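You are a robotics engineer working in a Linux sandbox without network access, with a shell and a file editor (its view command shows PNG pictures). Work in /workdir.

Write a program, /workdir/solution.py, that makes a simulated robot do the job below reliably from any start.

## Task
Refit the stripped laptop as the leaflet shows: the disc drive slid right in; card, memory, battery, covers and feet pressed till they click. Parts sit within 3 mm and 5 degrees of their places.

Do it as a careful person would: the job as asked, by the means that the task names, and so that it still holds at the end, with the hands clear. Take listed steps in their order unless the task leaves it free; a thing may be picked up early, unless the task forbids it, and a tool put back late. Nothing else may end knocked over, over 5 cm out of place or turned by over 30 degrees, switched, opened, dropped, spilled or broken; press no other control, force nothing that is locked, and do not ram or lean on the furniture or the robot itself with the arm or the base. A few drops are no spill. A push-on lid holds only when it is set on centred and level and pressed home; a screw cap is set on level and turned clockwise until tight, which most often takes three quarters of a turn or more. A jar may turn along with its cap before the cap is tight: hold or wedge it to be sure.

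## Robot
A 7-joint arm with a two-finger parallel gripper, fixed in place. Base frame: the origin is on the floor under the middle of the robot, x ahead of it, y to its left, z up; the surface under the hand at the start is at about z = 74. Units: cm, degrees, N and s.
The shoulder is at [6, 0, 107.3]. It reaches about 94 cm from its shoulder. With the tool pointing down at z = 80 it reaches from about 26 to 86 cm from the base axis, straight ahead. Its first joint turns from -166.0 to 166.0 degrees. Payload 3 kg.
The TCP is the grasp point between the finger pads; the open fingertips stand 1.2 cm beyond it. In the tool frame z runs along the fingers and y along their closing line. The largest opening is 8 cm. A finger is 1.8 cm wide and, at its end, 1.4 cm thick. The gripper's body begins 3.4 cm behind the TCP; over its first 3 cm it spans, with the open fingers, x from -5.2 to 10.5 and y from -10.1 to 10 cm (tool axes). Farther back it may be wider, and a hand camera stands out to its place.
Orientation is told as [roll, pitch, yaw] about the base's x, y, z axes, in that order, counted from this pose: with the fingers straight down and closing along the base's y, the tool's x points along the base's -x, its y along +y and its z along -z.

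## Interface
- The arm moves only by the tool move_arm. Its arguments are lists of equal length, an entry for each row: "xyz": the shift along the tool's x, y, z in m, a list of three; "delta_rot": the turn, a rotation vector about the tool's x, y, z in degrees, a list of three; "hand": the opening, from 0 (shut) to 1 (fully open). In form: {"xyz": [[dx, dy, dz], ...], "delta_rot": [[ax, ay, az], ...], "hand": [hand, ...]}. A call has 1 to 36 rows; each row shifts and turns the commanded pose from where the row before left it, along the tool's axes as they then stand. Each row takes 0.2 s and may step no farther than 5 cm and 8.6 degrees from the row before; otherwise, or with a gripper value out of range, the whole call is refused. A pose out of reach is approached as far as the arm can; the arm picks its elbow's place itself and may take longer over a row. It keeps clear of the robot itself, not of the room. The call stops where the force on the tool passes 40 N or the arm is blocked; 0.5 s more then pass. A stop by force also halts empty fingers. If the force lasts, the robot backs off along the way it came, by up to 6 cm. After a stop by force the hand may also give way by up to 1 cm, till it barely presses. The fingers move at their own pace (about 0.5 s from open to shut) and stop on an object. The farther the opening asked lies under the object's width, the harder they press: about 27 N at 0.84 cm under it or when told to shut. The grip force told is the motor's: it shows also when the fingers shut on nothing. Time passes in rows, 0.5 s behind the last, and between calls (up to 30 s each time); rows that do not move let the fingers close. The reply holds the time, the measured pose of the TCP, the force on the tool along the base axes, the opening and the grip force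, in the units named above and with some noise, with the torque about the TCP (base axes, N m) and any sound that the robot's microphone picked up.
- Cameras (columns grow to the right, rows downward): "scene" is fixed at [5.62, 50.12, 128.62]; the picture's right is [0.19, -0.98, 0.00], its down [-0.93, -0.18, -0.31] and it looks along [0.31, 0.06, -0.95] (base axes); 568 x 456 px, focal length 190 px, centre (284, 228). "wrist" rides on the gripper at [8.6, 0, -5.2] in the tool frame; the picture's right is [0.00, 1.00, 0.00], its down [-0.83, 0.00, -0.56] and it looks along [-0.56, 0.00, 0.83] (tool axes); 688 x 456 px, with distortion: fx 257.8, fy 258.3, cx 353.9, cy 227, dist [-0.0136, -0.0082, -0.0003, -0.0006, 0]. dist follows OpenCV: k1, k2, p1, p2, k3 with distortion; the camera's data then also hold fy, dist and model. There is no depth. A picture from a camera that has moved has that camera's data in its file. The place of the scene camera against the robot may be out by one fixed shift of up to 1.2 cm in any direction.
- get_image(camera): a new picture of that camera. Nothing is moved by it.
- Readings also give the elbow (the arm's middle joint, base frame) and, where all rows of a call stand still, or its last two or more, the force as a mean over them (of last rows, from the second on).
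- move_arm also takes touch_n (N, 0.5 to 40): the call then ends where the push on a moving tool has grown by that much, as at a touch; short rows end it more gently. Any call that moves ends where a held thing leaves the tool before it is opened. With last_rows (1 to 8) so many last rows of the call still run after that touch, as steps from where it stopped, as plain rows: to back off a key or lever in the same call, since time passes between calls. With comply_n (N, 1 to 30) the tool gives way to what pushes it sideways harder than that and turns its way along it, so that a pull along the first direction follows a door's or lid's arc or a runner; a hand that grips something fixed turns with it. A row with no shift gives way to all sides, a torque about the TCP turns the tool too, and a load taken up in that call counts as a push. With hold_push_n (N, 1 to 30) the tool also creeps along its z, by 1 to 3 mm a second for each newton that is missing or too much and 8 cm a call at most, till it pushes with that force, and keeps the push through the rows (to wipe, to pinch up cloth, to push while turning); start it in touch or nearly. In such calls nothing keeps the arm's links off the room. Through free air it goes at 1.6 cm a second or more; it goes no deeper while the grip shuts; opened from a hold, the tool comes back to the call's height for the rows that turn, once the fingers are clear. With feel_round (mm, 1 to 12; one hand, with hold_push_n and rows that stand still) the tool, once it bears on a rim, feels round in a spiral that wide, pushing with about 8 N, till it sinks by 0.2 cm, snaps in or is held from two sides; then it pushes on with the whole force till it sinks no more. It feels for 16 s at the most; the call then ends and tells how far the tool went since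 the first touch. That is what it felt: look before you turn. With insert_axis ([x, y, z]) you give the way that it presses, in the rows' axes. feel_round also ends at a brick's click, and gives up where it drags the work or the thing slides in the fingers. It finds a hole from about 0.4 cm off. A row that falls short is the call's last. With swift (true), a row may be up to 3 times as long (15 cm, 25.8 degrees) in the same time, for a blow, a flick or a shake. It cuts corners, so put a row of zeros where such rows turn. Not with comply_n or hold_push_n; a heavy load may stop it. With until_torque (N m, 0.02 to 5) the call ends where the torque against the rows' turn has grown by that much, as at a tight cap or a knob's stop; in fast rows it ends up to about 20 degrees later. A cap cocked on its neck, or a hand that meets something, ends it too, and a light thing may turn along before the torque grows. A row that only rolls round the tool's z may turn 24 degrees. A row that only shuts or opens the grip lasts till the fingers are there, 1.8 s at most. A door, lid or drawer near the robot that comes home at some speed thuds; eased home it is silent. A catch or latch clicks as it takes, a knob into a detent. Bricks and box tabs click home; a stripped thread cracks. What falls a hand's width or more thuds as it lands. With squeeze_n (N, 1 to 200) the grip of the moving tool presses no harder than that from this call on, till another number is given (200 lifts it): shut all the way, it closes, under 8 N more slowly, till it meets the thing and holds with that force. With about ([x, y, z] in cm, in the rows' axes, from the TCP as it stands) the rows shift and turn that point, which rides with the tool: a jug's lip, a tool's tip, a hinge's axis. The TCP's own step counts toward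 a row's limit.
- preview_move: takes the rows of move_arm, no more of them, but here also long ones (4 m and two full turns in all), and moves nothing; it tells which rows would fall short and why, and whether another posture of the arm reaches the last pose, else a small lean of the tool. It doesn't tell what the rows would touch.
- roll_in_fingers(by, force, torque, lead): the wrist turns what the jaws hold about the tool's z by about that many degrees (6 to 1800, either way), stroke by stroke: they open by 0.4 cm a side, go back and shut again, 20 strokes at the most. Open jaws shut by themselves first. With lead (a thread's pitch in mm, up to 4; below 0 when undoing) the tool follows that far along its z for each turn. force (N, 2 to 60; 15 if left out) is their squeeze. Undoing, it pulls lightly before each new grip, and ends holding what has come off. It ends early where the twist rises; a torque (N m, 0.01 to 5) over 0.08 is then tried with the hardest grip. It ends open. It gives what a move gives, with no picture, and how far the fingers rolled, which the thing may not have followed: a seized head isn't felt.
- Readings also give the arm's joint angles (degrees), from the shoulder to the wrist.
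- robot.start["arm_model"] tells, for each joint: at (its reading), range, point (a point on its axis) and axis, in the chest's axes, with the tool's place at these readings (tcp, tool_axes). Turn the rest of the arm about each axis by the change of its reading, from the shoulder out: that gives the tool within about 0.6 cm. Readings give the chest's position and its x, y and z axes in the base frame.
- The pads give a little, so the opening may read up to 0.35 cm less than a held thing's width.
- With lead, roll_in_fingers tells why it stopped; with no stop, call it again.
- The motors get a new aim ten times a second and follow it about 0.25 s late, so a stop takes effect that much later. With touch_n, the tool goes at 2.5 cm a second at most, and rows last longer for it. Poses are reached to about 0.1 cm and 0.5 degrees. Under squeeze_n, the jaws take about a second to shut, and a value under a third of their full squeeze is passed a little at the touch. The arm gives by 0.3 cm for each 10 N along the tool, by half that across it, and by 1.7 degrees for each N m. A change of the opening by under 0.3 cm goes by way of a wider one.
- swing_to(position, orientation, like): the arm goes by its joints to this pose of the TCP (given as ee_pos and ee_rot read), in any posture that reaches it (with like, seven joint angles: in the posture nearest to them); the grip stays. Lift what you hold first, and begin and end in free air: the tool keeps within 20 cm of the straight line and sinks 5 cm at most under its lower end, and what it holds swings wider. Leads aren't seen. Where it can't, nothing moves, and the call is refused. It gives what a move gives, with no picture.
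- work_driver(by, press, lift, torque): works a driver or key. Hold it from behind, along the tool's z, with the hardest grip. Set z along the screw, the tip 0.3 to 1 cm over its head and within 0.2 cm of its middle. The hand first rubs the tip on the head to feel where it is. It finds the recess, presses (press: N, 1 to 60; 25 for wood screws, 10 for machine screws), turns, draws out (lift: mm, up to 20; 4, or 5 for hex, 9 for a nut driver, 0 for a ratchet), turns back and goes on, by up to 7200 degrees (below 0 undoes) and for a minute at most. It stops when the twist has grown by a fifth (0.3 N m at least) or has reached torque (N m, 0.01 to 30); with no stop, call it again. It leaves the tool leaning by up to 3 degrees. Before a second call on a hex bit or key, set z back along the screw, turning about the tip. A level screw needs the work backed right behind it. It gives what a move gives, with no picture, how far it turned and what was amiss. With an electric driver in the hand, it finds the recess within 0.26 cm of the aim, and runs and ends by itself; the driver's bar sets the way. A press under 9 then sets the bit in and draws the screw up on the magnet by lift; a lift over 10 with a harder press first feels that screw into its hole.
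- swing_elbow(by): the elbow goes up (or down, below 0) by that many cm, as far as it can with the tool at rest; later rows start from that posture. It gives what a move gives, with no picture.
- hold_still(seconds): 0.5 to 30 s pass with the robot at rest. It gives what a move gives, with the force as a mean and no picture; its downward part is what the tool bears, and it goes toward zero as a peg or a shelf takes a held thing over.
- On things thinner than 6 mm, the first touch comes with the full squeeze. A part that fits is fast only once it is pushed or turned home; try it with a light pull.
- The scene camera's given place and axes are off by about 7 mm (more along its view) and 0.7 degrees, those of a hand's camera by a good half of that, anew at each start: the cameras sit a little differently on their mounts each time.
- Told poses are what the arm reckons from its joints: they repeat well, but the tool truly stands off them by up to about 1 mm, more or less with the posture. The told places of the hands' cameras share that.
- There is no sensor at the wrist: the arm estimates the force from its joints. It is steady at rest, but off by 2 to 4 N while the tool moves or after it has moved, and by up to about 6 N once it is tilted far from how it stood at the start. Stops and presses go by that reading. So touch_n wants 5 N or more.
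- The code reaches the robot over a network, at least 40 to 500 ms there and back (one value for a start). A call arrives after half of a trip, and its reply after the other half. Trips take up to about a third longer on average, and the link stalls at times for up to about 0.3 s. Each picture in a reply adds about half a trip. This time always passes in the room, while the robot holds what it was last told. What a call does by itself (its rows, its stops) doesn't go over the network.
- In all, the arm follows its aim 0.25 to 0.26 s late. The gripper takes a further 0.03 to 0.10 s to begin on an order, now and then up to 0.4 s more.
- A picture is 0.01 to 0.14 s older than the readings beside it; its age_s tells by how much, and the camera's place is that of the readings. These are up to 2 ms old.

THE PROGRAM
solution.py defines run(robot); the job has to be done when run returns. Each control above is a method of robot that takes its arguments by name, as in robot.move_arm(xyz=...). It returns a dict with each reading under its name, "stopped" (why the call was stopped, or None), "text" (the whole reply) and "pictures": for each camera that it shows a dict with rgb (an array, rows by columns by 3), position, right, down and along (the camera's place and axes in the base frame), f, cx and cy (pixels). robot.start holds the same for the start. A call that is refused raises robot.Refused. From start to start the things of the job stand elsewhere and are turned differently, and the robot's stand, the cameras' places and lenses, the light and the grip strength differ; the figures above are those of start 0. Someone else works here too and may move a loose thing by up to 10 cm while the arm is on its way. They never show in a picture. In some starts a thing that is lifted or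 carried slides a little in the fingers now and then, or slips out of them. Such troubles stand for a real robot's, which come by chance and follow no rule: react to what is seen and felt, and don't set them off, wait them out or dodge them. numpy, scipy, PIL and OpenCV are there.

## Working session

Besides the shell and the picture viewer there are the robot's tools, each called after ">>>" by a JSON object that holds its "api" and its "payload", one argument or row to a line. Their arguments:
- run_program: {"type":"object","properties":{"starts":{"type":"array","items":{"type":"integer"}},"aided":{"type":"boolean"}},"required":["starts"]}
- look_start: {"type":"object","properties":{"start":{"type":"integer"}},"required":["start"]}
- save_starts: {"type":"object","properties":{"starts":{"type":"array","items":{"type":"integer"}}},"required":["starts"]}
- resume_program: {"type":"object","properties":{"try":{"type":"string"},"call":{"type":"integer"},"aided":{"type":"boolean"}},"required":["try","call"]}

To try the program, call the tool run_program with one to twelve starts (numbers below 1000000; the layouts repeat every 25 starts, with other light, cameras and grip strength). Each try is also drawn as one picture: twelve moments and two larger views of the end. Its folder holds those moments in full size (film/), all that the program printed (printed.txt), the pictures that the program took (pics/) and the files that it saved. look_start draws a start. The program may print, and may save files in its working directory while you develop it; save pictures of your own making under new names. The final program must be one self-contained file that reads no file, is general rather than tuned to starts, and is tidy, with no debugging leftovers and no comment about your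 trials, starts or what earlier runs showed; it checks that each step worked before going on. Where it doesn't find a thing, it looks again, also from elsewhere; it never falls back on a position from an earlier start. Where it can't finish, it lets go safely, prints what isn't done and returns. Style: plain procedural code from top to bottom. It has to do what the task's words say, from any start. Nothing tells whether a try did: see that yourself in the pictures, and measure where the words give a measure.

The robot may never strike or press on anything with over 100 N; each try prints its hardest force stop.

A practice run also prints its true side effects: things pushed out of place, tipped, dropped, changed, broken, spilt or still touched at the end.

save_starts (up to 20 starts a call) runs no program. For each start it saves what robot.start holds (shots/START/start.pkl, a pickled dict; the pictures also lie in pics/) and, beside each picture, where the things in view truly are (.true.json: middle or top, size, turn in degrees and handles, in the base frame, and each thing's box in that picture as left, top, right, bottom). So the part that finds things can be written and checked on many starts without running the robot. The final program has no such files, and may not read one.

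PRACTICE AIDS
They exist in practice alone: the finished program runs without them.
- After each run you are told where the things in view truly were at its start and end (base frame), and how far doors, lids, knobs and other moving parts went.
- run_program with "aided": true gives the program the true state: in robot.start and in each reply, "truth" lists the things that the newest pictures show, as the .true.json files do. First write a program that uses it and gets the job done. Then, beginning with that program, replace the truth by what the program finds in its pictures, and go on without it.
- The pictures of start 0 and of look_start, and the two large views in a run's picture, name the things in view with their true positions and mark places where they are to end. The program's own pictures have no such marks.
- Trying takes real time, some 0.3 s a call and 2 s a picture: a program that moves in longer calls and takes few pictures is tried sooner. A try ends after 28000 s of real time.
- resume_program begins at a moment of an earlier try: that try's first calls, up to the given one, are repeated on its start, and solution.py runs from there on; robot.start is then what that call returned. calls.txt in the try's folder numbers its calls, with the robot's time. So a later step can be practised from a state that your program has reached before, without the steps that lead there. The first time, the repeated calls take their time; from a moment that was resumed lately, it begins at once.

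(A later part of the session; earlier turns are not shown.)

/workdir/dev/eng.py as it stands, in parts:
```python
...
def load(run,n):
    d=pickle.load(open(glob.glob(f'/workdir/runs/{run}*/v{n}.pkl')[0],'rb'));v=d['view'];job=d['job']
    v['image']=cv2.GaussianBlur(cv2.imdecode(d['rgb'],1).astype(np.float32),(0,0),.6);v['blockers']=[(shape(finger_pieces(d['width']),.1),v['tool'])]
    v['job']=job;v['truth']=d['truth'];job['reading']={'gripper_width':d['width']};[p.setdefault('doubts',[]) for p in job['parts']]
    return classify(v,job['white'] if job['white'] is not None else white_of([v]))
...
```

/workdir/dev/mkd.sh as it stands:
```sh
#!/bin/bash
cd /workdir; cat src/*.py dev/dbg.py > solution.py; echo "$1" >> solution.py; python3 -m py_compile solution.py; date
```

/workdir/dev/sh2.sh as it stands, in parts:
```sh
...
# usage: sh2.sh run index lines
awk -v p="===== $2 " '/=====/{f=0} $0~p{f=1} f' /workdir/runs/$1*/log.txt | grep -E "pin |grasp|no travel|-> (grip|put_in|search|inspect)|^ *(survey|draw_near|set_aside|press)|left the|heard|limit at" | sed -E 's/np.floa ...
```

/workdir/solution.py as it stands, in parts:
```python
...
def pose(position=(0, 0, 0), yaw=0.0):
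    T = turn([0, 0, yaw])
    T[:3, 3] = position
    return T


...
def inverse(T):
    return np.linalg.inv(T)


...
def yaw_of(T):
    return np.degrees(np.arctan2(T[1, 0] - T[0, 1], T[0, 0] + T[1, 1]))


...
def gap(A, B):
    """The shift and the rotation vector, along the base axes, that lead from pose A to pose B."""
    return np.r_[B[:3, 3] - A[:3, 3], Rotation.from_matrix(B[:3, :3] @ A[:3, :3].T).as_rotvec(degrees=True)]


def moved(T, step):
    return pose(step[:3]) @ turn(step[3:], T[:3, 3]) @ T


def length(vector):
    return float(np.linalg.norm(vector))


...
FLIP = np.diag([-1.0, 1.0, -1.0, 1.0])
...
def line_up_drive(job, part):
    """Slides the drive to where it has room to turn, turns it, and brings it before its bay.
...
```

```bash
cd /workdir && grep -vE "^    pin|^ +#.* mo t.* w [0-9.]+$" runs/048_start500/log.txt | sed 's/np.float64//g' | cut -c1-150 | head -70
```

```text
===== 12 foot call 729
locate foot
  search foot [10.14 61.61 87.08]
  -> search True
  pin foot ([ -19.01    8.37    0.05    0.04   -0.22 -165.3 ],0.35) (v739,v742)
  pin foot ([ -19.      8.42   -0.04   -0.11   -0.12 -164.35],0.63) (v745,v748)
-> locate True
grasp ((0, (0.0), (0.0)), '[ -18.99    8.41    1.81   -0.11   -0.12 -164.35]', (3.2), 'lift', (0.0))
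grip foot (0,0.00,0.00) [  19.54  -48.32  -72.21    0.      0.   -134.59] 1.40 3.20
  -> refit ([-19.     8.47  -0.04   0.11   0.12  15.67],0.22)
  -> refit ([-19.2    9.16   0.76  90.11   0.18  15.58],0.38)
  ease_in [ -19.      8.47    1.81   -0.11   -0.12 -164.33] ((1.123148267524769),) left -0.01
-> grip True
#760 mo t1123 [ -19.      8.45    3.88   -0.2    -0.   -164.49] F [-0.9 -1.4  0.8] w 1.47
held [ -0.08  -0.8   -1.05 -90.01  -0.3   -0.  ] yaw 179.7 s 0.42 at [-19.13   9.24   2.83  89.95   0.77  15.2 ] v761 True
put_in foot
-> put_in False
set_aside foot
  ease_in [-27.19  -9.07   3.22   0.01   0.51 179.81] (0.55,) left -0.00
-> set_aside None
locate foot
  pin foot ([-27.25  -8.35   2.2   89.98   0.36   3.33],0.53) (v775,v778)
  pin foot ([-27.26  -8.33   2.17  90.01   0.18   3.31],0.62) (v781,v784)
-> locate True
grasp ((1, (0.0), (0.0)), '[-27.13 -10.44   3.07  -0.12  43.01 -86.62]', (4.2), 'lift', None)
grip foot (1,0.00,0.00) [ 20.18 -48.95 -71.94   0.   -47.   135.41] 2.40 4.20
  -> refit ([ -27.28   -8.43    2.17  -90.01   -0.18 -176.72],0.95)
  -> refit ([ -27.23   -9.32    1.37   -0.01   -0.11 -176.6 ],0.61)
  ease_in [-27.15 -10.54   3.07  -0.12  43.01 -86.65] ((0.8),) left 0.03
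-> grip True
#797 mo t1200 [-27.15 -10.58   5.16  -0.    43.2  -86.49] F [ 1.6  0.  -1.1] w 2.27
held [-0.92 -0.01 -2.14  0.27 44.68  0.  ] yaw -90.3 s 0.70 at [ -27.28   -8.45    4.23  -87.76   -0.12 -176.84] v798 True
put_in foot
-> put_in False
set_aside foot
  ease_in [-27.11  -9.51   3.98  -0.26 -28.68  90.26] (0.55,) left 0.00
-> set_aside None
locate foot
  pin foot ([ -27.03   -9.2     1.45   -0.42   -0.01 -179.75],0.55) (v814,v817)
  pin foot ([ -27.     -9.21    1.4    -0.15   -0.11 -178.09],0.54) (v820,v823)
  search foot [-4.83 60.77 87.1 ]
  -> search True
  pin foot ([ -27.04   -9.24    1.45   -0.34   -0.22 -177.25],0.57) (v833,v836)
-> locate True
grasp ((0, (0.0), (0.0)), '[ -27.04   -9.25    3.3    -0.34   -0.22 -177.25]', (3.2), 'lift', (0.0))
grip foot (0,0.00,0.00) [  19.54  -48.32  -72.21    0.      0.   -134.59] 1.40 3.20
  -> refit ([-27.01  -9.26   1.45   0.34   0.22   2.64],0.60)
  -> refit ([-27.04  -8.42   2.25  90.34   0.34   2.58],0.40)
  ease_in [ -27.     -9.28    3.3    -0.34   -0.22 -177.36] ((0.8),) left 0.05
-> grip True
#845 mo t1262 [ -27.03   -9.32    5.35   -0.3    -0.4  -177.19] F [-0.9 -2.3 -1.7] w 1.31
held [ 0.01 -0.01 -1.9   0.07  0.1  -0.  ] yaw 179.8 s 0.40 at [-27.05  -9.31   3.45   0.06   0.22   2.62] v846 True
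put_in foot
  held [ 0.02 -0.03 -1.89  0.1   2.24 -0.  ] yaw 179.8 s 0.58 at [-13.48   8.86   5.66  -0.45  -2.07   0.18] v849 True
  laptop [20.61 47.83 74.05] -45.57 s 0.50 (v849) 0.8588032754884968
  held [ 0.01 -0.05 -1.88  0.12  2.79  0.  ] yaw 179.7 s 0.53 at [-13.53   8.83   3.65  -0.13  -0.71   0.06] v851 True
  laptop [20.65 47.75 74.07] -45.52 s 0.52 (v851) 0.8613561918052137
  #856 mo t1275 [ -13.46    8.78    4.52   -0.2    -2.7  -179.68] F [-2.4 -2.9  4.3] w 1.31 ('heard', 'snap')
  ease_in [ -13.4     8.75    4.6    -0.12   -2.79 -179.71] (0.8, (-0.28)) left -0.08
-> put_in True
#860 mo t1280 [ -13.27    8.78    7.54   -0.2    -2.6  -179.68] F [-2.  -2.1 -0.1] w 1.82
#862 mo t1284 [ -0.04   0.01  18.03  -0.29  20.   118.48] F [ 0.1 -2.9 -0.6] w 8.0
```

```bash
cd /workdir && for r in 047_start414 047_start409; do awk '/===== 7/{p=1} /===== 8/{p=0} p' runs/$r/log.txt | cut -c1-220 | head -42; echo; done
```

```text
===== 7 drive call 347
locate drive
  #350 mo t522 [-27.33 -11.31  12.02   0.     9.   103.29] F [ 2.2  1.  -2.2] w 7.99
  #353 mo t526 [ -27.34  -11.3    11.99   -0.2     9.1  -177.  ] F [ 1.7  0.7 -1.1] w 7.99
  pin drive ([ -27.33  -11.29    1.43    0.26    0.18 -108.35],0.77) (v351,v354)
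-> locate True
line_up_drive drive
  #356 mo t533 [-27.8  -11.7    7.55   0.1    2.9   41.59] F [ 1.8  1.5 -0.4] w 7.99
  #357 mo t535 [-27.84 -11.71   4.29  -0.     2.9   41.59] F [0.3 1.8 0.3] w 7.99
  #358 mo t536 [-27.85 -11.72   4.05  -0.     2.9   41.59] F [1.4 0.9 0. ] w 7.99
  #359 mo t538 [-27.85 -11.72   4.05   0.1    2.8   41.59] F [2.4 0.4 4.1] w 7.99
  #360 mo t539 [-27.87 -11.71   4.04  -0.     2.7   41.59] F [ 5.  -1.9 11.4] w 7.99
  ease_in [-27.8  -11.71   3.98   0.     3.    41.65] (0.3, -0.45) left 0.06
  #361 mo t546 [-27.35 -10.75   4.04  -0.     2.6   85.29] F [-0.8  5.2  8.4] w 7.99
  #362 mo t554 [-26.19 -10.2    4.04   0.     2.5  146.99] F [-2.5 -1.1  7.4] w 7.99
  #363 mo t558 [-24.22  -4.16   4.03   0.     2.6  150.19] F [-0.5 -4.6  8.5] w 7.99
  #364 mo t560 [-24.18  -4.19   6.07  -0.     3.   149.99] F [-0.1  0.4 -1.8] w 7.99
-> line_up_drive True
locate drive
  #365 mo t560 [-24.25  -4.23   7.53  -0.     2.8  149.99] F [ 2.   1.6 -2.4] w 7.99
  #367 mo t563 [-24.79  -3.88  12.05   0.1    8.9   94.48] F [ 1.2  2.2 -2.1] w 7.99
  #370 mo t566 [-24.81  -3.89  12.01   0.3    9.   174.66] F [ 1.1  1.7 -0.4] w 7.99
  pin drive ([-24.83  -3.93   1.47  -0.08  -0.1   -8.53],0.77) (v368,v371)
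-> locate True
#373 mo t572 [-17.05  -3.62  10.01  -0.1   -0.2   52.49] F [ 0.8  1.8 -1.4] w 7.99
#376 mo t576 [-17.04  -3.61  10.02   0.1    0.   127.19] F [ 1.1  1.5 -2.4] w 7.99
laptop [ 40.79 -20.71  73.97] -135.15 s 0.52 (v374,v377) 0.8059132785890936
-> refit ([-24.83  -3.9    1.48  -0.15   0.05  -8.45],0.86)
line_up_drive drive
  #379 mo t581 [-25.21  -4.37   7.52  -0.     3.    51.55] F [ 1.4  1.8 -0.3] w 7.99
  #380 mo t583 [-25.22  -4.38   4.32  -0.     3.    51.55] F [ 1.1  2.3 -0.8] w 7.99
  #381 mo t584 [-25.23  -4.39   4.07  -0.1    3.    51.56] F [ 1.1  1.6 -0.6] w 7.99
  #382 mo t585 [-25.23  -4.38   4.04  -0.     3.    51.55] F [2.7 0.3 4. ] w 7.99
  #383 mo t586 [-25.23  -4.38   4.04  -0.     2.9   51.55] F [ 4.6 -1.5  9.3] w 7.99
  ease_in [-25.22  -4.39   4.02   0.     3.    51.55] (0.3, -0.45) left 0.02
  #384 mo t591 [-26.82 -10.03   4.07   0.     3.    58.65] F [ 1.3  1.6 -1.3] w 7.99 ('stopped in row 22', 'the force on the tool passed its limit at 40 N (the readings are from after the stop); the commanded pose is n')
  #385 mo t595 [-25.04  -4.28   4.05   0.     2.7   60.15] F [ 0.4 -2.1 11.3] w 7.99
  #386 mo t596 [-25.11  -4.26   5.98  -0.     2.9   60.15] F [ 0.5  1.6 -2.2] w 7.99
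-> line_up_drive True
locate drive
  #387 mo t597 [-25.09  -4.27   7.48   0.1    2.9   60.25] F [ 0.9  1.6 -2.3] w 7.99
  #389 mo t600 [-24.76  -3.78  12.04  -0.2    9.    94.37] F [ 1.4  1.9 -2.9] w 7.99

===== 7 drive call 343
locate drive
  #346 mo t525 [-24.94  -7.39  12.05  -0.     9.2   99.86] F [-1.1 -0.9 -0.3] w 8.01
  #349 mo t529 [-24.88  -7.46  11.99  -0.1    9.   179.86] F [-0.9  0.4 -2.2] w 8.01
  pin drive ([-24.94  -7.41   1.47   0.1    0.08 -91.73],0.79) (v347,v350)
-> locate True
line_up_drive drive
  #352 mo t536 [-25.3   -7.96   7.5   -0.2    3.1   58.26] F [-1.3  0.3 -1.4] w 8.01
  #353 mo t538 [-25.31  -7.95   4.31  -0.2    3.1   58.26] F [-0.7  0.1 -1.5] w 8.01
  #354 mo t539 [-25.31  -7.91   4.09  -0.2    3.1   58.26] F [-0.5 -0.8  0.2] w 8.01
  #355 mo t540 [-25.28  -7.93   4.01   0.1    3.    58.25] F [-0.1  0.1  1.9] w 7.98
  #356 mo t541 [-25.28  -7.93   4.01   0.1    2.9   58.25] F [ 3.4 -3.2  9.5] w 8.01
  ease_in [-25.28  -7.95   4.01  -0.     3.    58.27] (0.3, -0.45) left -0.00
  #357 mo t549 [-27.02  -8.6    4.    -0.     2.6  102.56] F [ 0.6 -2.   6.4] w 8.01
  #358 mo t557 [-24.96  -6.6    3.98   0.     2.7  150.36] F [ 1.2 -1.5  5.5] w 8.01
  #359 mo t558 [-24.31  -4.21   3.97  -0.     2.7  150.56] F [-4.4 -6.2  9.4] w 7.98
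  #360 mo t560 [-24.35  -4.19   6.     0.     2.9  150.76] F [ 0.3  0.1 -2.1] w 8.01
-> line_up_drive True
locate drive
  #361 mo t561 [-24.38  -4.24   7.51   0.     2.9  150.86] F [-0.1 -1.3 -1.6] w 8.01
  #364 mo t565 [-24.9   -3.92  12.06   0.1    9.    97.05] F [-2.4 -0.5 -1.7] w 8.01
  #367 mo t568 [-24.87  -3.94  11.98   0.1    8.9  177.45] F [-1.3 -0.1 -2.5] w 8.01
  pin drive ([-25.26  -4.14   1.45  -0.01   0.16 -14.85],0.79) (v365,v368)
-> locate True
#370 mo t575 [-16.97  -3.59   9.99   0.1   -0.    56.46] F [-1.3 -0.2 -1.1] w 8.01
#373 mo t579 [-16.96  -3.57   9.97   0.     0.   131.46] F [-0.3  0.6 -2.1] w 8.01
laptop [24.26 44.42 73.97] -45.30 s 0.54 (v371,v374) 0.8191207997655477
-> refit ([-25.25  -4.13   1.5    0.01   0.3  -14.98],0.88)
line_up_drive drive
  #376 mo t584 [-25.73  -4.6    7.45   0.2    3.    45.09] F [-0.7 -2.  -2.3] w 8.01
  #377 mo t586 [-25.68  -4.59   4.34   0.2    3.    45.09] F [-2.1 -0.2 -0.2] w 8.01
  #378 mo t587 [-25.69  -4.57   4.09   0.2    3.    45.09] F [-1.1 -0.4 -1. ] w 8.01
  #379 mo t588 [-25.7   -4.56   4.04   0.1    3.    45.09] F [-0.2 -1.8  3.3] w 8.01
  #380 mo t590 [-25.76  -4.55   4.05   0.1    2.9   45.09] F [ 1.4 -3.2  8. ] w 7.98
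  ease_in [-25.7   -4.58   4.04   0.     3.    45.02] (0.3, -0.45) left 0.01
  #381 mo t593 [-27.91  -9.     4.04  -0.     2.7   45.1 ] F [-0.3  0.3  0. ] w 8.01 ('stopped in row 14', 'the force on the tool passed its limit at 40 N (the readings are from after the stop); the commanded pose is n')
  #382 mo t598 [-25.11  -4.31   4.04   0.1    2.9   60.29] F [-3.4 -5.6 11.5] w 8.01
  #383 mo t600 [-25.09  -4.24   6.     0.1    2.9   60.29] F [-2.  -0.2  0. ] w 8.01
-> line_up_drive True
locate drive
  #384 mo t601 [-25.07  -4.23   7.42  -0.     2.9   60.3 ] F [ 0.2  0.9 -4.4] w 8.01
  #386 mo t604 [-24.82  -3.7   12.01   0.1    9.1   97.09] F [-0.9 -1.3 -1.7] w 8.01
```

```bash
cd /workdir && cp -r src src_v6 && python3 - <<'E'
import pickle
d=pickle.load(open('/workdir/runs/047_start409/v374.pkl','rb'));j=d['job'];j['n']=374
pickle.dump(j,open('/tmp/j409.pkl','wb'))
E
cat > /tmp/probe.py <<'E'

import pickle
np.set_printoptions(suppress=True,precision=2,linewidth=200)
def run(robot):
    job=pickle.load(open('/tmp/j409.pkl','rb'));job['robot']=robot;job['reading']=robot.start
    part=job['parts'][7];part['pose']=job['laptop']@pose([-25.25,-4.13,1.5],-15)
    global move
    m=move
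    def mv(job,*T,**k):
        if k.get('step')!=0.45: return m(job,*T,**k)
        rows=[];A=job['aim']
        for t in T:
            way=gap(A,t);c=int(max(1,np.ceil(length(way[:3])/.45),np.ceil(length(way[3:])/3.6)))
            for _ in range(c): A=moved(A,way/c*.999);rows.append(A)
        for i in range(0,len(rows),2):
            ok=m(job,*rows[i:i+2],step=.5)
            r=job['reading'];R=inverse(job['laptop'])@job['tool']
            print(i,R[:3,3],'%.1f'%yaw_of(R@FLIP),np.array(r['contact_force'])@job['laptop'][:3,:3],r['torque'],r['joint angles'],r['stopped'])
        return True
    move=mv
    line_up_drive(job,part)
E
cat src/*.py /tmp/probe.py > solution.py
```

```text
(no output)
```

>>> {"api": "resume_program", "payload": {
  "try": "047_start409",
  "call": 373
}}

```text
start 409: the program ran to its end; ended at 610 s after 25 calls; force stops 1, the hardest at 40 N; side effects: none; picture: runs/049_start409/film.png
truly, at the start (base frame, cm): laptop processor middle [33.2, 18.3, 75.5], turned -47.0 degrees; heat pipe middle [13.0, 77.1, 75.9], turned -45.0 degrees; laptop fan middle [38.1, 13.8, 75.8], turned -40.0 degrees; small solid-state disk middle [49.4, 15.2, 75.7], turned 45.0 degrees; slim disc drive middle [1.4, 56.9, 76.2], turned -137.0 degrees; wireless card middle [43.3, 8.0, 75.5], turned -45.0 degrees; laptop memory stick middle [42.1, 26.6, 75.4], turned -55.0 degrees; laptop memory stick middle [46.2, 23.3, 75.2], turned -44.0 degrees; long battery pack middle [-15.4, 73.6, 75.3], turned -48.0 degrees; vented bay cover middle [8.8, 68.5, 75.8], turned -45.0 degrees; plain bay cover middle [54.9, 32.0, 75.8], turned -45.0 degrees; push-in foot middle [44.1, 44.5, 74.8], turned -74.0 degrees; push-in foot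 middle [66.4, 42.6, 74.8], turned 6.0 degrees
truly, at the end (base frame, cm): heat pipe middle [29.8, 41.4, 76.3], turned -45.0 degrees; laptop fan middle [32.5, 36.6, 76.2], turned -45.0 degrees; small solid-state disk middle [27.4, 31.3, 76.5], turned -45.0 degrees; slim disc drive middle [4.7, 59.9, 76.2], turned -47.0 degrees; wireless card middle [28.4, 39.7, 76.4], turned -45.0 degrees; laptop memory stick middle [19.6, 39.1, 76.4], turned -46.0 degrees; laptop memory stick middle [22.9, 35.8, 76.4], turned -45.0 degrees; long battery pack middle [-15.4, 73.6, 75.3], turned -48.0 degrees; vented bay cover middle [10.2, 69.3, 75.8], turned -49.0 degrees; plain bay cover middle [54.9, 32.0, 75.8], turned -45.0 degrees; push-in foot middle [66.4, 42.6, 74.8], turned 6.0 degrees; stripped laptop middle [24.2, 44.4, 75.6], turned -45.0 degrees
0 [-25.88  -4.78   4.  ] 44.9 [1.4  2.13 9.1 ] [-0.11, -0.1, -0.11] [93.8, 35.2, -0.8, 116.0, 6.8, 28.7, 87.7] None
2 [-26.27  -5.65   3.99] 44.9 [-0.36  1.62  7.5 ] [-0.19, -0.03, 0.06] [94.5, 34.9, -0.6, 116.6, 6.8, 28.4, 88.5] None
4 [-26.6   -6.34   3.97] 44.9 [-0.37  3.32  7.6 ] [-0.21, 0.0, -0.04] [95.3, 34.7, -0.6, 117.1, 6.7, 28.1, 89.3] None
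6 [-27.06  -7.16   4.  ] 44.9 [-1.23  3.74  8.6 ] [-0.24, -0.06, -0.05] [96.1, 34.5, -0.5, 117.5, 6.6, 27.8, 90.3] None
8 [-27.44  -7.95   4.  ] 45.3 [-0.45  4.38  6.4 ] [-0.09, 0.02, 0.01] [96.9, 34.3, -0.5, 118.0, 6.4, 27.6, 90.9] None
10 [-27.79  -8.77   4.  ] 45.3 [-1.09  4.45  4.6 ] [-0.21, -0.01, 0.06] [97.6, 34.0, -0.3, 118.5, 6.4, 27.2, 91.7] None
12 [-27.84  -8.9    4.  ] 45.4 [-1.83 -0.58 -1.  ] [-0.03, -0.13, 0.03] [97.6, 34.0, -0.2, 118.5, 6.5, 27.3, 91.7] stopped in row 1: the force on the tool passed its limit at 40 N (the readings are from after the stop); the commanded pose is now the measured one
14 [-27.93 -10.09   4.  ] 49.0 [-3.21  3.87  5.1 ] [-0.39, -0.08, -0.04] [97.8, 33.3, 0.5, 119.9, 5.5, 26.7, 89.8] None
16 [-27.57 -10.69   4.  ] 52.6 [-5.39  1.95  6.4 ] [-0.31, -0.13, 0.21] [97.0, 32.6, 1.5, 121.2, 4.8, 26.2, 86.8] None
18 [-27.11 -10.51   3.98] 56.4 [-3.87 -3.35  8.8 ] [-0.32, -0.19, -0.13] [96.1, 32.4, 1.9, 121.6, 3.6, 26.2, 83.5] None
20 [-26.85  -9.89   4.01] 58.8 [-4.31 -1.23  9.2 ] [-0.22, -0.23, -0.09] [94.8, 32.6, 2.5, 121.1, 3.1, 26.6, 80.7] None
22 [-26.72  -9.26   3.99] 60.4 [-2.24 -3.41  6.9 ] [-0.08, -0.17, -0.01] [94.2, 32.9, 2.5, 120.5, 2.6, 27.0, 79.0] None
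24 [-26.44  -8.46   4.  ] 60.5 [-1.61 -2.2   6.2 ] [-0.1, -0.06, 0.06] [93.4, 33.2, 2.5, 119.9, 2.6, 27.3, 78.2] None
26 [-26.15  -7.54   4.  ] 60.4 [-1.54 -2.41  6.7 ] [-0.16, -0.12, 0.17] [92.7, 33.6, 2.4, 119.0, 2.5, 27.8, 77.4] None
28 [-25.88  -6.64   3.99] 60.0 [-0.4  -3.26  8.7 ] [0.05, -0.23, 0.05] [91.6, 34.0, 2.6, 118.2, 2.9, 28.3, 76.6] None
30 [-25.65  -6.     3.99] 60.0 [-2.23 -5.11  7.5 ] [-0.11, -0.18, 0.07] [91.0, 34.3, 2.6, 117.6, 3.0, 28.7, 75.9] None
32 [-25.4   -5.23   4.  ] 60.1 [-4.92 -4.7   7.3 ] [-0.22, -0.27, 0.06] [90.3, 34.7, 2.5, 116.9, 3.0, 29.0, 75.1] None
34 [-25.13  -4.36   3.99] 60.0 [-1.11 -3.97  9.3 ] [-0.05, -0.11, -0.01] [89.5, 35.1, 2.5, 116.0, 2.9, 29.5, 74.4] None
```

```bash
cd /workdir && dev/mkd.sh "LIMIT=2400;GO_ON=False;VERBOSE=False"; df -h /workdir | tail -1
```

```text
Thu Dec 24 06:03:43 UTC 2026
/dev/vda        252G   14G   68G  17% /
```

>>> {"api": "run_program", "payload": {
  "starts": [501,502,503,504,506,507,508,510,511,512,513,515]
}}

```text
start 501: the program ran to its end; ended at 1146 s after 667 calls; force stops 0; side effects: none; picture: runs/050_start501/film.png
truly, at the start (base frame, cm): laptop processor middle [13.9, -30.1, 75.3], turned -133.0 degrees; heat pipe middle [73.6, -9.5, 75.9], turned -135.0 degrees; laptop fan middle [9.8, -34.5, 75.8], turned -135.0 degrees; small solid-state disk middle [12.1, -45.8, 75.7], turned -47.0 degrees; slim disc drive middle [52.9, 6.2, 76.2], turned -116.0 degrees; wireless card middle [5.0, -38.6, 75.2], turned -121.0 degrees; laptop memory stick middle [21.0, -34.6, 75.4], turned -135.0 degrees; laptop memory stick middle [16.1, -39.5, 75.4], turned -137.0 degrees; long battery pack middle [70.9, 18.5, 75.1], turned -24.0 degrees; vented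 bay cover middle [65.0, -5.3, 75.8], turned -135.0 degrees; plain bay cover middle [28.5, -51.4, 75.8], turned -135.0 degrees; push-in foot middle [42.4, -42.1, 74.8], turned 29.0 degrees; push-in foot middle [50.0, -34.8, 74.8], turned 157.0 degrees; stripped laptop middle [40.7, -20.9, 75.6], turned -135.0 degrees
truly, at the end (base frame, cm): slim disc drive middle [45.8, -10.7, 76.1], turned -136.0 degrees; long battery pack middle [47.1, -27.1, 76.4], turned -135.0 degrees; vented bay cover middle [36.9, -26.0, 77.5], turned -135.0 degrees; plain bay cover middle [31.1, -20.2, 77.5], turned -135.0 degrees; push-in foot middle [56.5, -17.4, 77.5], turned 45.0 degrees; push-in foot middle [37.3, -36.3, 77.5], turned 45.0 degrees; stripped laptop middle [40.7, -20.6, 75.6], turned -136.0 degrees; leaflet middle [57.5, -54.7, 87.3], turned -127.0 degrees
fitted 13 clicks 8 calls 667 t 1144.8 real 1239 L [ 40.84 -20.63  74.01] -135.27

start 502: the program ran to its end; ended at 1103 s after 706 calls; force stops 2, the hardest at 40 N; side effects: none; picture: runs/050_start502/film.png
truly, at the start (base frame, cm): laptop processor middle [31.2, -14.9, 75.5], turned -88.0 degrees; heat pipe middle [58.8, 40.3, 75.9], turned -90.0 degrees; laptop fan middle [31.6, -22.3, 75.8], turned -89.0 degrees; small solid-state disk middle [40.7, -29.2, 75.7], turned 0.0 degrees; slim disc drive middle [35.3, 39.2, 76.2], turned 4.0 degrees; wireless card middle [31.7, -29.4, 75.5], turned -100.0 degrees; laptop memory stick middle [39.7, -15.2, 75.4], turned -89.0 degrees; laptop memory stick middle [40.8, -21.1, 75.4], turned -92.0 degrees; long battery pack middle [36.1, 58.0, 75.3], turned 63.0 degrees; vented bay cover middle [50.0, 37.1, 75.8], turned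 -87.0 degrees; plain bay cover middle [56.5, -21.2, 75.8], turned -90.0 degrees; push-in foot middle [62.2, 8.5, 74.8], turned 87.0 degrees; push-in foot middle [60.4, 14.2, 74.8], turned 19.0 degrees; stripped laptop middle [43.5, 9.0, 75.6], turned -90.0 degrees; leaflet middle [76.5, 0.1, 87.3], turned -88.0 degrees
truly, at the end (base frame, cm): slim disc drive middle [39.9, 19.6, 76.1], turned -90.0 degrees; long battery pack middle [52.5, 9.0, 76.3], turned -91.0 degrees; vented bay cover middle [44.5, 2.5, 77.5], turned -91.0 degrees; plain bay cover middle [36.3, 2.5, 77.5], turned -91.0 degrees; push-in foot middle [52.1, -4.5, 77.5], turned 89.0 degrees; push-in foot middle [52.3, 22.5, 77.5], turned 90.0 degrees; stripped laptop middle [43.4, 9.1, 75.6], turned -90.0 degrees; leaflet middle [76.5, 0.1, 87.3], turned -88.0 degrees
3 card 155 OK grip FORCE#185 put_ insp:0.02,0.04,0.13,0.29,-0.8,-0.86 snap pres
7 drive 342 OK FORCE#360 line line star push
fitted 13 clicks 8 calls 706 t 1102.7 real 1146 L [43.33  8.96 73.99] -90.50

start 503: the program ran to its end; ended at 1082 s after 687 calls; force stops 0; side effects: none; picture: runs/050_start503/film.png
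truly, at the start (base frame, cm): laptop processor middle [46.8, 25.2, 74.5], turned -43.0 degrees; heat pipe middle [23.7, 80.6, 75.9], turned -45.0 degrees; laptop fan middle [48.6, 16.8, 75.8], turned -45.0 degrees; small solid-state disk middle [60.2, 18.8, 75.7], turned 44.0 degrees; slim disc drive middle [10.2, 62.6, 76.2], turned -45.0 degrees; wireless card middle [53.0, 12.3, 75.2], turned -45.0 degrees; laptop memory stick middle [51.5, 31.0, 75.4], turned -40.0 degrees; laptop memory stick middle [56.8, 27.2, 75.2], turned -40.0 degrees; long battery pack middle [5.5, 78.0, 75.2], turned 51.0 degrees; vented bay cover middle [18.9, 71.3, 75.8], turned -44.0 degrees; plain bay cover middle [65.5, 35.6, 75.8], turned -45.0 degrees; push-in foot middle [72.1, 46.0, 74.8], turned 136.0 degrees; push-in foot middle [36.9, 25.4, 74.8], turned 56.0 degrees; stripped laptop middle [35.0, 47.7, 75.6], turned -45.0 degrees
truly, at the end (base frame, cm): slim disc drive middle [24.9, 52.8, 76.1], turned -45.0 degrees; long battery pack middle [41.3, 54.3, 76.3], turned -45.0 degrees; vented bay cover middle [40.3, 44.0, 77.5], turned -45.0 degrees; plain bay cover middle [34.5, 38.2, 77.5], turned -45.0 degrees; push-in foot middle [50.6, 44.4, 77.5], turned 134.0 degrees; push-in foot middle [31.6, 63.6, 77.5], turned 135.0 degrees; stripped laptop middle [34.8, 47.8, 75.6], turned -45.0 degrees; leaflet middle [59.4, 74.7, 87.3], turned -50.0 degrees
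10 battery 477 OK sear grip put_ grip put_ insp:0.01,0.02,0.63,-0.43,0.12,-0.08 snap pres
fitted 13 clicks 8 calls 687 t 1081.7 real 1167 L [34.87 47.77 74.04] -45.07

start 504: the program ran to its end; ended at 836 s after 645 calls; force stops 0; side effects: none; picture: runs/050_start504/film.png
truly, at the start (base frame, cm): laptop processor middle [43.6, 15.8, 75.5], turned -50.0 degrees; heat pipe middle [23.7, 73.6, 75.9], turned -45.0 degrees; laptop fan middle [49.4, 9.9, 75.8], turned -41.0 degrees; small solid-state disk middle [60.0, 11.7, 75.7], turned 45.0 degrees; slim disc drive middle [10.2, 55.6, 76.2], turned -45.0 degrees; wireless card middle [54.0, 4.5, 75.5], turned -45.0 degrees; laptop memory stick middle [49.8, 20.9, 75.4], turned -30.0 degrees; laptop memory stick middle [55.6, 18.1, 75.4], turned -47.0 degrees; long battery pack middle [-2.6, 69.1, 75.2], turned -150.0 degrees; vented bay cover middle [19.4, 65.0, 75.8], turned -45.0 degrees; plain bay cover middle [65.5, 28.5, 75.8], turned -45.0 degrees; push-in foot middle [55.7, 27.4, 75.1], turned -50.0 degrees; push-in foot middle [57.3, 41.5, 74.8], turned 179.0 degrees; stripped laptop middle [35.0, 40.7, 75.6], turned -45.0 degrees
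truly, at the end (base frame, cm): slim disc drive middle [24.8, 45.8, 76.1], turned -45.0 degrees; long battery pack middle [41.2, 47.3, 76.3], turned -45.0 degrees; vented bay cover middle [40.2, 37.0, 77.5], turned -45.0 degrees; plain bay cover middle [34.4, 31.2, 77.5], turned -45.0 degrees; push-in foot middle [31.5, 56.6, 77.5], turned 135.0 degrees; push-in foot middle [50.5, 37.4, 77.5], turned 135.0 degrees; stripped laptop middle [34.7, 40.9, 75.6], turned -45.0 degrees; leaflet middle [58.3, 67.4, 87.3], turned -51.0 degrees
0 processor 38 OK grip slid#59[0.12, 0.4, 1.57] put_ insp:0.03,-0.02,0.02,-0.05,-0.6,0.11
3 card 142 OK grip slid#163[0.03, 0.27, 0.23] put_ insp:0.01,0,0.16,0,-0.11,-0.16 snap pres
10 battery 458 OK grip SLIP#480 put_:False sear grip put_ grip put_ insp:-0.01,0.05,0.6,-0.1,-0.06,0.08 snap pres
fitted 13 clicks 8 calls 645 t 836.1 real 1085 L [34.73 40.83 74.04] -45.32

start 506: the program ran to its end; ended at 961 s after 689 calls; force stops 2, the hardest at 40 N; side effects: none; picture: runs/050_start506/film.png
truly, at the start (base frame, cm): laptop processor middle [43.6, 14.9, 75.5], turned -52.0 degrees; heat pipe middle [23.7, 73.6, 75.9], turned -45.0 degrees; laptop fan middle [48.6, 9.8, 75.8], turned -45.0 degrees; small solid-state disk middle [60.0, 11.7, 75.7], turned 45.0 degrees; slim disc drive middle [9.3, 51.9, 76.2], turned 144.0 degrees; wireless card middle [54.4, 5.0, 75.5], turned -52.0 degrees; laptop memory stick middle [49.9, 21.5, 75.4], turned -50.0 degrees; laptop memory stick middle [56.2, 19.9, 75.3], turned -32.0 degrees; long battery pack middle [-6.6, 72.2, 74.9], turned 54.0 degrees; vented bay cover middle [19.4, 65.0, 75.8], turned -45.0 degrees; plain bay cover middle [65.5, 28.5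, 75.8], turned -45.0 degrees; push-in foot middle [67.9, 15.0, 75.1], turned 106.0 degrees; push-in foot middle [66.3, 6.8, 74.8], turned -67.0 degrees; stripped laptop middle [35.0, 40.7, 75.6], turned -45.0 degrees
truly, at the end (base frame, cm): slim disc drive middle [24.9, 45.7, 76.1], turned -45.0 degrees; long battery pack middle [41.2, 47.1, 76.3], turned -45.0 degrees; vented bay cover middle [40.3, 36.9, 77.5], turned -45.0 degrees; plain bay cover middle [34.5, 31.1, 77.5], turned -45.0 degrees; push-in foot middle [31.6, 56.5, 77.5], turned -45.0 degrees; push-in foot middle [50.6, 37.3, 77.5], turned -45.0 degrees; stripped laptop middle [34.8, 40.7, 75.6], turned -45.0 degrees; leaflet middle [54.0, 69.4, 87.3], turned -37.0 degrees
7 drive 306 OK FORCE#322 line FORCE#347 line line star push
fitted 13 clicks 8 calls 689 t 961.2 real 1081 L [34.81 40.71 74.02] -45.25

start 507: the program ran to its end; ended at 1057 s after 676 calls; force stops 0; side effects: none; picture: runs/050_start507/film.png
truly, at the start (base frame, cm): laptop processor middle [44.3, 21.1, 75.3], turned -47.0 degrees; heat pipe middle [23.7, 80.6, 75.9], turned -45.0 degrees; laptop fan middle [48.6, 16.8, 75.8], turned -45.0 degrees; small solid-state disk middle [60.0, 18.7, 75.7], turned 45.0 degrees; slim disc drive middle [7.0, 62.3, 76.2], turned 116.0 degrees; wireless card middle [54.4, 11.1, 75.5], turned -46.0 degrees; laptop memory stick middle [50.3, 28.8, 75.4], turned -54.0 degrees; laptop memory stick middle [54.6, 24.2, 75.4], turned -45.0 degrees; long battery pack middle [-3.0, 77.4, 75.2], turned -164.0 degrees; vented bay cover middle [20.1, 73.0, 75.8], turned -46.0 degrees; plain bay cover middle [64.9, 35.1, 75.8], turned -42.0 degrees; push-in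 foot middle [56.2, 32.8, 75.1], turned -46.0 degrees; push-in foot middle [30.8, 28.6, 74.8], turned -161.0 degrees; stripped laptop middle [35.0, 47.7, 75.6], turned -45.0 degrees
truly, at the end (base frame, cm): slim disc drive middle [24.8, 52.8, 76.1], turned -45.0 degrees; long battery pack middle [41.2, 54.3, 76.3], turned -45.0 degrees; vented bay cover middle [40.3, 44.0, 77.5], turned -45.0 degrees; plain bay cover middle [34.4, 38.3, 77.5], turned -45.0 degrees; push-in foot middle [31.5, 63.7, 77.5], turned 135.0 degrees; push-in foot middle [50.5, 44.5, 77.5], turned -45.0 degrees; stripped laptop middle [34.8, 47.9, 75.6], turned -45.0 degrees; leaflet middle [59.5, 68.7, 87.3], turned -42.0 degrees
fitted 13 clicks 8 calls 676 t 1057.0 real 1214 L [34.8  47.82 73.95] -45.44

start 508: the program ran to its end; ended at 958 s after 681 calls; force stops 2, the hardest at 40 N; side effects: none; picture: runs/050_start508/film.png
truly, at the start (base frame, cm): laptop processor middle [44.4, 15.5, 75.5], turned -52.0 degrees; heat pipe middle [23.7, 73.6, 75.9], turned -45.0 degrees; laptop fan middle [48.6, 9.8, 75.8], turned -45.0 degrees; small solid-state disk middle [60.0, 11.7, 75.7], turned 45.0 degrees; slim disc drive middle [6.8, 54.3, 76.2], turned 144.0 degrees; wireless card middle [54.0, 4.4, 75.5], turned -55.0 degrees; laptop memory stick middle [54.7, 24.9, 75.0], turned -61.0 degrees; laptop memory stick middle [57.4, 19.6, 75.2], turned -47.0 degrees; long battery pack middle [2.9, 72.3, 75.2], turned 39.0 degrees; vented bay cover middle [19.4, 65.0, 75.8], turned -45.0 degrees; plain bay cover middle [65.9, 28.3, 75.8], turned -48.0 degrees; push-in foot middle [36.2, 17.4, 74.8], turned -94.0 degrees; push-in foot middle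 [58.7, 1.7, 74.8], turned -40.0 degrees; stripped laptop middle [35.0, 40.7, 75.6], turned -45.0 degrees
truly, at the end (base frame, cm): slim disc drive middle [25.0, 45.7, 76.1], turned -45.0 degrees; long battery pack middle [41.4, 47.1, 76.3], turned -45.0 degrees; vented bay cover middle [40.4, 36.9, 77.5], turned -45.0 degrees; plain bay cover middle [34.6, 31.1, 77.5], turned -45.0 degrees; push-in foot middle [50.6, 37.3, 77.5], turned 135.0 degrees; push-in foot middle [31.6, 56.5, 77.5], turned 135.0 degrees; stripped laptop middle [34.9, 40.7, 75.6], turned -45.0 degrees; leaflet middle [58.5, 66.8, 87.3], turned -50.0 degrees
7 drive 318 OK line FORCE#357 FORCE#358 line line star push
fitted 13 clicks 8 calls 681 t 957.8 real 1126 L [35.12 40.63 74.09] -45.05

start 510: the program ran to its end; ended at 977 s after 711 calls; force stops 0; side effects: none; picture: runs/050_start510/film.png
truly, at the start (base frame, cm): laptop processor middle [40.4, 18.5, 75.5], turned -53.0 degrees; heat pipe middle [20.1, 77.1, 75.9], turned -45.0 degrees; laptop fan middle [45.1, 13.3, 75.8], turned -45.0 degrees; small solid-state disk middle [56.5, 15.2, 75.7], turned 45.0 degrees; slim disc drive middle [3.0, 57.9, 76.2], turned -137.0 degrees; wireless card middle [51.9, 10.2, 74.5], turned -30.0 degrees; laptop memory stick middle [47.4, 26.8, 75.4], turned -46.0 degrees; laptop memory stick middle [51.1, 20.6, 75.4], turned -45.0 degrees; long battery pack middle [-7.3, 74.8, 75.1], turned -160.0 degrees; vented bay cover middle [15.8, 68.9, 75.8], turned -48.0 degrees; plain bay cover middle [62.0, 32.0, 75.8], turned -45.0 degrees; push-in foot middle [50.0, 52.7, 74.8], turned -64.0 degrees; push-in foot middle [55.6, 46.4, 74.8], turned -53.0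 degrees; stripped laptop middle [31.5, 44.2, 75.6], turned -45.0 degrees
truly, at the end (base frame, cm): slim disc drive middle [21.3, 49.2, 76.1], turned -45.0 degrees; long battery pack middle [37.6, 50.6, 76.3], turned -45.0 degrees; vented bay cover middle [36.7, 40.4, 77.5], turned -45.0 degrees; plain bay cover middle [30.9, 34.7, 77.5], turned -45.0 degrees; push-in foot middle [46.9, 40.9, 77.5], turned -45.0 degrees; push-in foot middle [27.9, 60.0, 77.5], turned -46.0 degrees; stripped laptop middle [31.2, 44.3, 75.6], turned -45.0 degrees; leaflet middle [62.3, 62.6, 87.3], turned -35.0 degrees
10 battery 487 OK grip put_ grip SLIP#544 put_:False sear grip put_ insp:0.01,0,0.63,-0.09,0.11,0.25 snap pres
11 foot 606 OK sear grip snap put_
fitted 13 clicks 8 calls 711 t 976.7 real 1111 L [31.27 44.24 74.02] -45.23

start 511: the program ran to its end; ended at 952 s after 669 calls; force stops 1, the hardest at 40 N; side effects: none; picture: runs/050_start511/film.png
truly, at the start (base frame, cm): laptop processor middle [33.6, -19.8, 75.1], turned -86.0 degrees; heat pipe middle [58.8, 35.3, 75.9], turned -90.0 degrees; laptop fan middle [31.3, -27.5, 75.8], turned -90.0 degrees; small solid-state disk middle [40.7, -34.2, 75.7], turned 0.0 degrees; slim disc drive middle [33.8, 33.5, 76.2], turned -95.0 degrees; wireless card middle [31.5, -33.6, 75.1], turned -91.0 degrees; laptop memory stick middle [41.9, -19.9, 75.4], turned -87.0 degrees; laptop memory stick middle [39.4, -26.6, 75.4], turned -88.0 degrees; long battery pack middle [38.2, 49.6, 75.2], turned 153.0 degrees; vented bay cover middle [49.7, 32.2, 75.8], turned -90.0 degrees; plain bay cover middle [56.5, -26.2, 75.8], turned -90.0 degrees; push-in foot middle [47.9, -27.7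, 75.1], turned -163.0 degrees; push-in foot middle [67.0, -19.2, 74.8], turned -141.0 degrees
truly, at the end (base frame, cm): slim disc drive middle [39.7, 14.7, 76.1], turned -90.0 degrees; long battery pack middle [52.5, 4.1, 76.3], turned -90.0 degrees; vented bay cover middle [44.5, -2.4, 77.5], turned -90.0 degrees; plain bay cover middle [36.3, -2.4, 77.5], turned -90.0 degrees; push-in foot middle [52.0, -9.4, 77.5], turned -90.0 degrees; stripped laptop middle [43.3, 4.2, 75.6], turned -90.0 degrees; leaflet middle [80.7, -4.1, 87.3], turned -93.0 degrees
3 card 151 OK grip put_:False set_ grip put_ insp:0.01,0.02,0.16,-0.01,-0.05,-0.84 snap pres
5 memory 280 OK grip put_ insp:0.02,0.01,0.13,-0.09,0.17,0.24 FORCE#330 snap pres
fitted 13 clicks 8 calls 669 t 952.1 real 1097 L [43.32  4.17 74.07] -90.53

start 512: the program ran to its end; ended at 1433 s after 998 calls; force stops 1, the hardest at 40 N; side effects: none; picture: runs/050_start512/film.png
truly, at the start (base frame, cm): laptop processor middle [46.9, 18.6, 75.5], turned -45.0 degrees; heat pipe middle [27.2, 77.1, 75.9], turned -45.0 degrees; laptop fan middle [52.2, 13.3, 75.8], turned -45.0 degrees; small solid-state disk middle [63.6, 15.2, 75.7], turned 45.0 degrees; slim disc drive middle [13.7, 59.1, 76.2], turned -45.0 degrees; wireless card middle [58.8, 9.1, 75.1], turned -43.0 degrees; laptop memory stick middle [52.5, 23.8, 75.4], turned -33.0 degrees; laptop memory stick middle [60.7, 22.4, 75.3], turned -53.0 degrees; long battery pack middle [2.7, 81.5, 74.9], turned 37.0 degrees; vented bay cover middle [23.7, 68.8, 75.8], turned -47.0 degrees; plain bay cover middle [69.1, 32.0, 75.8], turned -45.0 degrees; push-in foot middle [50.0, 54.7, 74.8], turned 10.0 degrees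; push-in foot middle [52.0, 5.5, 74.8], turned 86.0 degrees; stripped laptop middle [38.5, 44.2, 75.6], turned -45.0 degrees
truly, at the end (base frame, cm): slim disc drive middle [28.5, 49.3, 76.1], turned -45.0 degrees; long battery pack middle [44.9, 50.8, 76.3], turned -45.0 degrees; vented bay cover middle [43.9, 40.5, 77.5], turned -45.0 degrees; plain bay cover middle [38.1, 34.7, 77.5], turned -45.0 degrees; push-in foot middle [54.2, 41.0, 77.5], turned -45.0 degrees; stripped laptop middle [38.4, 44.3, 75.6], turned -45.0 degrees; leaflet middle [66.8, 62.5, 87.3], turned -54.0 degrees
7 drive 321 OK FORCE#336 line star push
8 vented cover 398 OK grip put_ insp:0.02,0.04,0.17,-0.25,-0.33,0.05 pres insp:0.03,0.01,0.17,0.26,-0.33,-0.11 pres insp:-0.04,0.03,0.17,0.13,-0.31,0.02 grip put_ insp:-0.02,0.03,0.17,0.09,-0.35,0.12 pres insp:-0.04,-0,0.17,-0.04,-0.33,-0.08 pres insp:-0.04,0.02,0.17,0.08,-0.32,0.03
fitted 13 clicks 8 calls 998 t 1432.2 real 1617 L [38.48 44.31 74.06] -45.20

start 513: the program ran to its end; ended at 854 s after 650 calls; force stops 0; side effects: none; picture: runs/050_start513/film.png
truly, at the start (base frame, cm): laptop processor middle [47.4, 10.8, 75.5], turned -35.0 degrees; heat pipe middle [27.2, 70.0, 75.9], turned -45.0 degrees; laptop fan middle [52.1, 6.5, 75.8], turned -42.0 degrees; small solid-state disk middle [63.6, 8.1, 75.7], turned 45.0 degrees; slim disc drive middle [13.7, 52.0, 76.2], turned -45.0 degrees; wireless card middle [56.0, 2.6, 74.5], turned -49.0 degrees; laptop memory stick middle [56.2, 19.7, 75.3], turned -58.0 degrees; laptop memory stick middle [59.3, 14.2, 75.4], turned -46.0 degrees; long battery pack middle [8.6, 66.2, 75.2], turned 43.0 degrees; vented bay cover middle [23.8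, 61.8, 75.8], turned -45.0 degrees; plain bay cover middle [69.1, 25.0, 75.8], turned -45.0 degrees; push-in foot middle [39.9, 58.2, 74.8], turned 149.0 degrees; push-in foot middle [70.3, 13.8, 75.1], turned 80.0 degrees; stripped laptop middle [38.5, 37.1, 75.6], turned -45.0 degrees; leaflet middle [57.0, 63.3, 87.3], turned -47.0 degrees
truly, at the end (base frame, cm): slim disc drive middle [28.5, 42.0, 76.1], turned -45.0 degrees; long battery pack middle [44.9, 43.6, 76.3], turned -45.0 degrees; vented bay cover middle [43.9, 33.3, 77.5], turned -45.0 degrees; plain bay cover middle [38.1, 27.5, 77.5], turned -45.0 degrees; push-in foot middle [54.2, 33.8, 77.5], turned 135.0 degrees; stripped laptop middle [38.4, 37.2, 75.6], turned -45.0 degrees; leaflet middle [57.0, 63.3, 87.3], turned -47.0 degrees
fitted 13 clicks 8 calls 650 t 854.3 real 970 L [38.45 37.2  74.09] -45.51

start 515: the program ran to its end; ended at 937 s after 700 calls; force stops 0; side effects: none; picture: runs/050_start515/film.png
truly, at the start (base frame, cm): laptop processor middle [11.5, -40.2, 75.5], turned -136.0 degrees; heat pipe middle [70.0, -20.1, 75.9], turned -135.0 degrees; laptop fan middle [6.2, -45.1, 75.8], turned -135.0 degrees; small solid-state disk middle [8.1, -56.5, 75.7], turned -45.0 degrees; slim disc drive middle [52.0, -6.6, 76.2], turned -135.0 degrees; wireless card middle [1.7, -50.7, 75.5], turned -131.0 degrees; laptop memory stick middle [17.1, -45.2, 75.4], turned -132.0 degrees; laptop memory stick middle [13.6, -51.1, 75.4], turned -135.0 degrees; long battery pack middle [70.5, 8.8, 74.9], turned 138.0 degrees; vented bay cover middle [61.4, -15.9, 75.8], turned -135.0 degrees; plain bay cover middle [24.5, -61.0, 75.8], turned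 -135.0 degrees; push-in foot middle [37.8, -52.4, 74.8], turned 34.0 degrees; push-in foot middle [18.7, -28.5, 74.8], turned -174.0 degrees; stripped laptop middle [37.1, -31.5, 75.6], turned -135.0 degrees; leaflet middle [61.4, -56.7, 87.3], turned -133.0 degrees
truly, at the end (base frame, cm): slim disc drive middle [42.3, -21.3, 76.1], turned -135.0 degrees; long battery pack middle [43.7, -37.7, 76.3], turned -135.0 degrees; vented bay cover middle [33.5, -36.7, 77.5], turned -135.0 degrees; plain bay cover middle [27.7, -30.9, 77.5], turned -135.0 degrees; push-in foot middle [34.0, -47.0, 77.5], turned 45.0 degrees; stripped laptop middle [37.3, -31.2, 75.6], turned -135.0 degrees; leaflet middle [61.4, -56.7, 87.3], turned -133.0 degrees
10 battery 489 OK grip:False grip put_ sear grip put_ insp:-0,0.02,1.1,-1.1,2.5,0.33 snap pres
fitted 13 clicks 8 calls 700 t 936.4 real 1130 L [ 37.35 -31.18  74.02] -135.13
```

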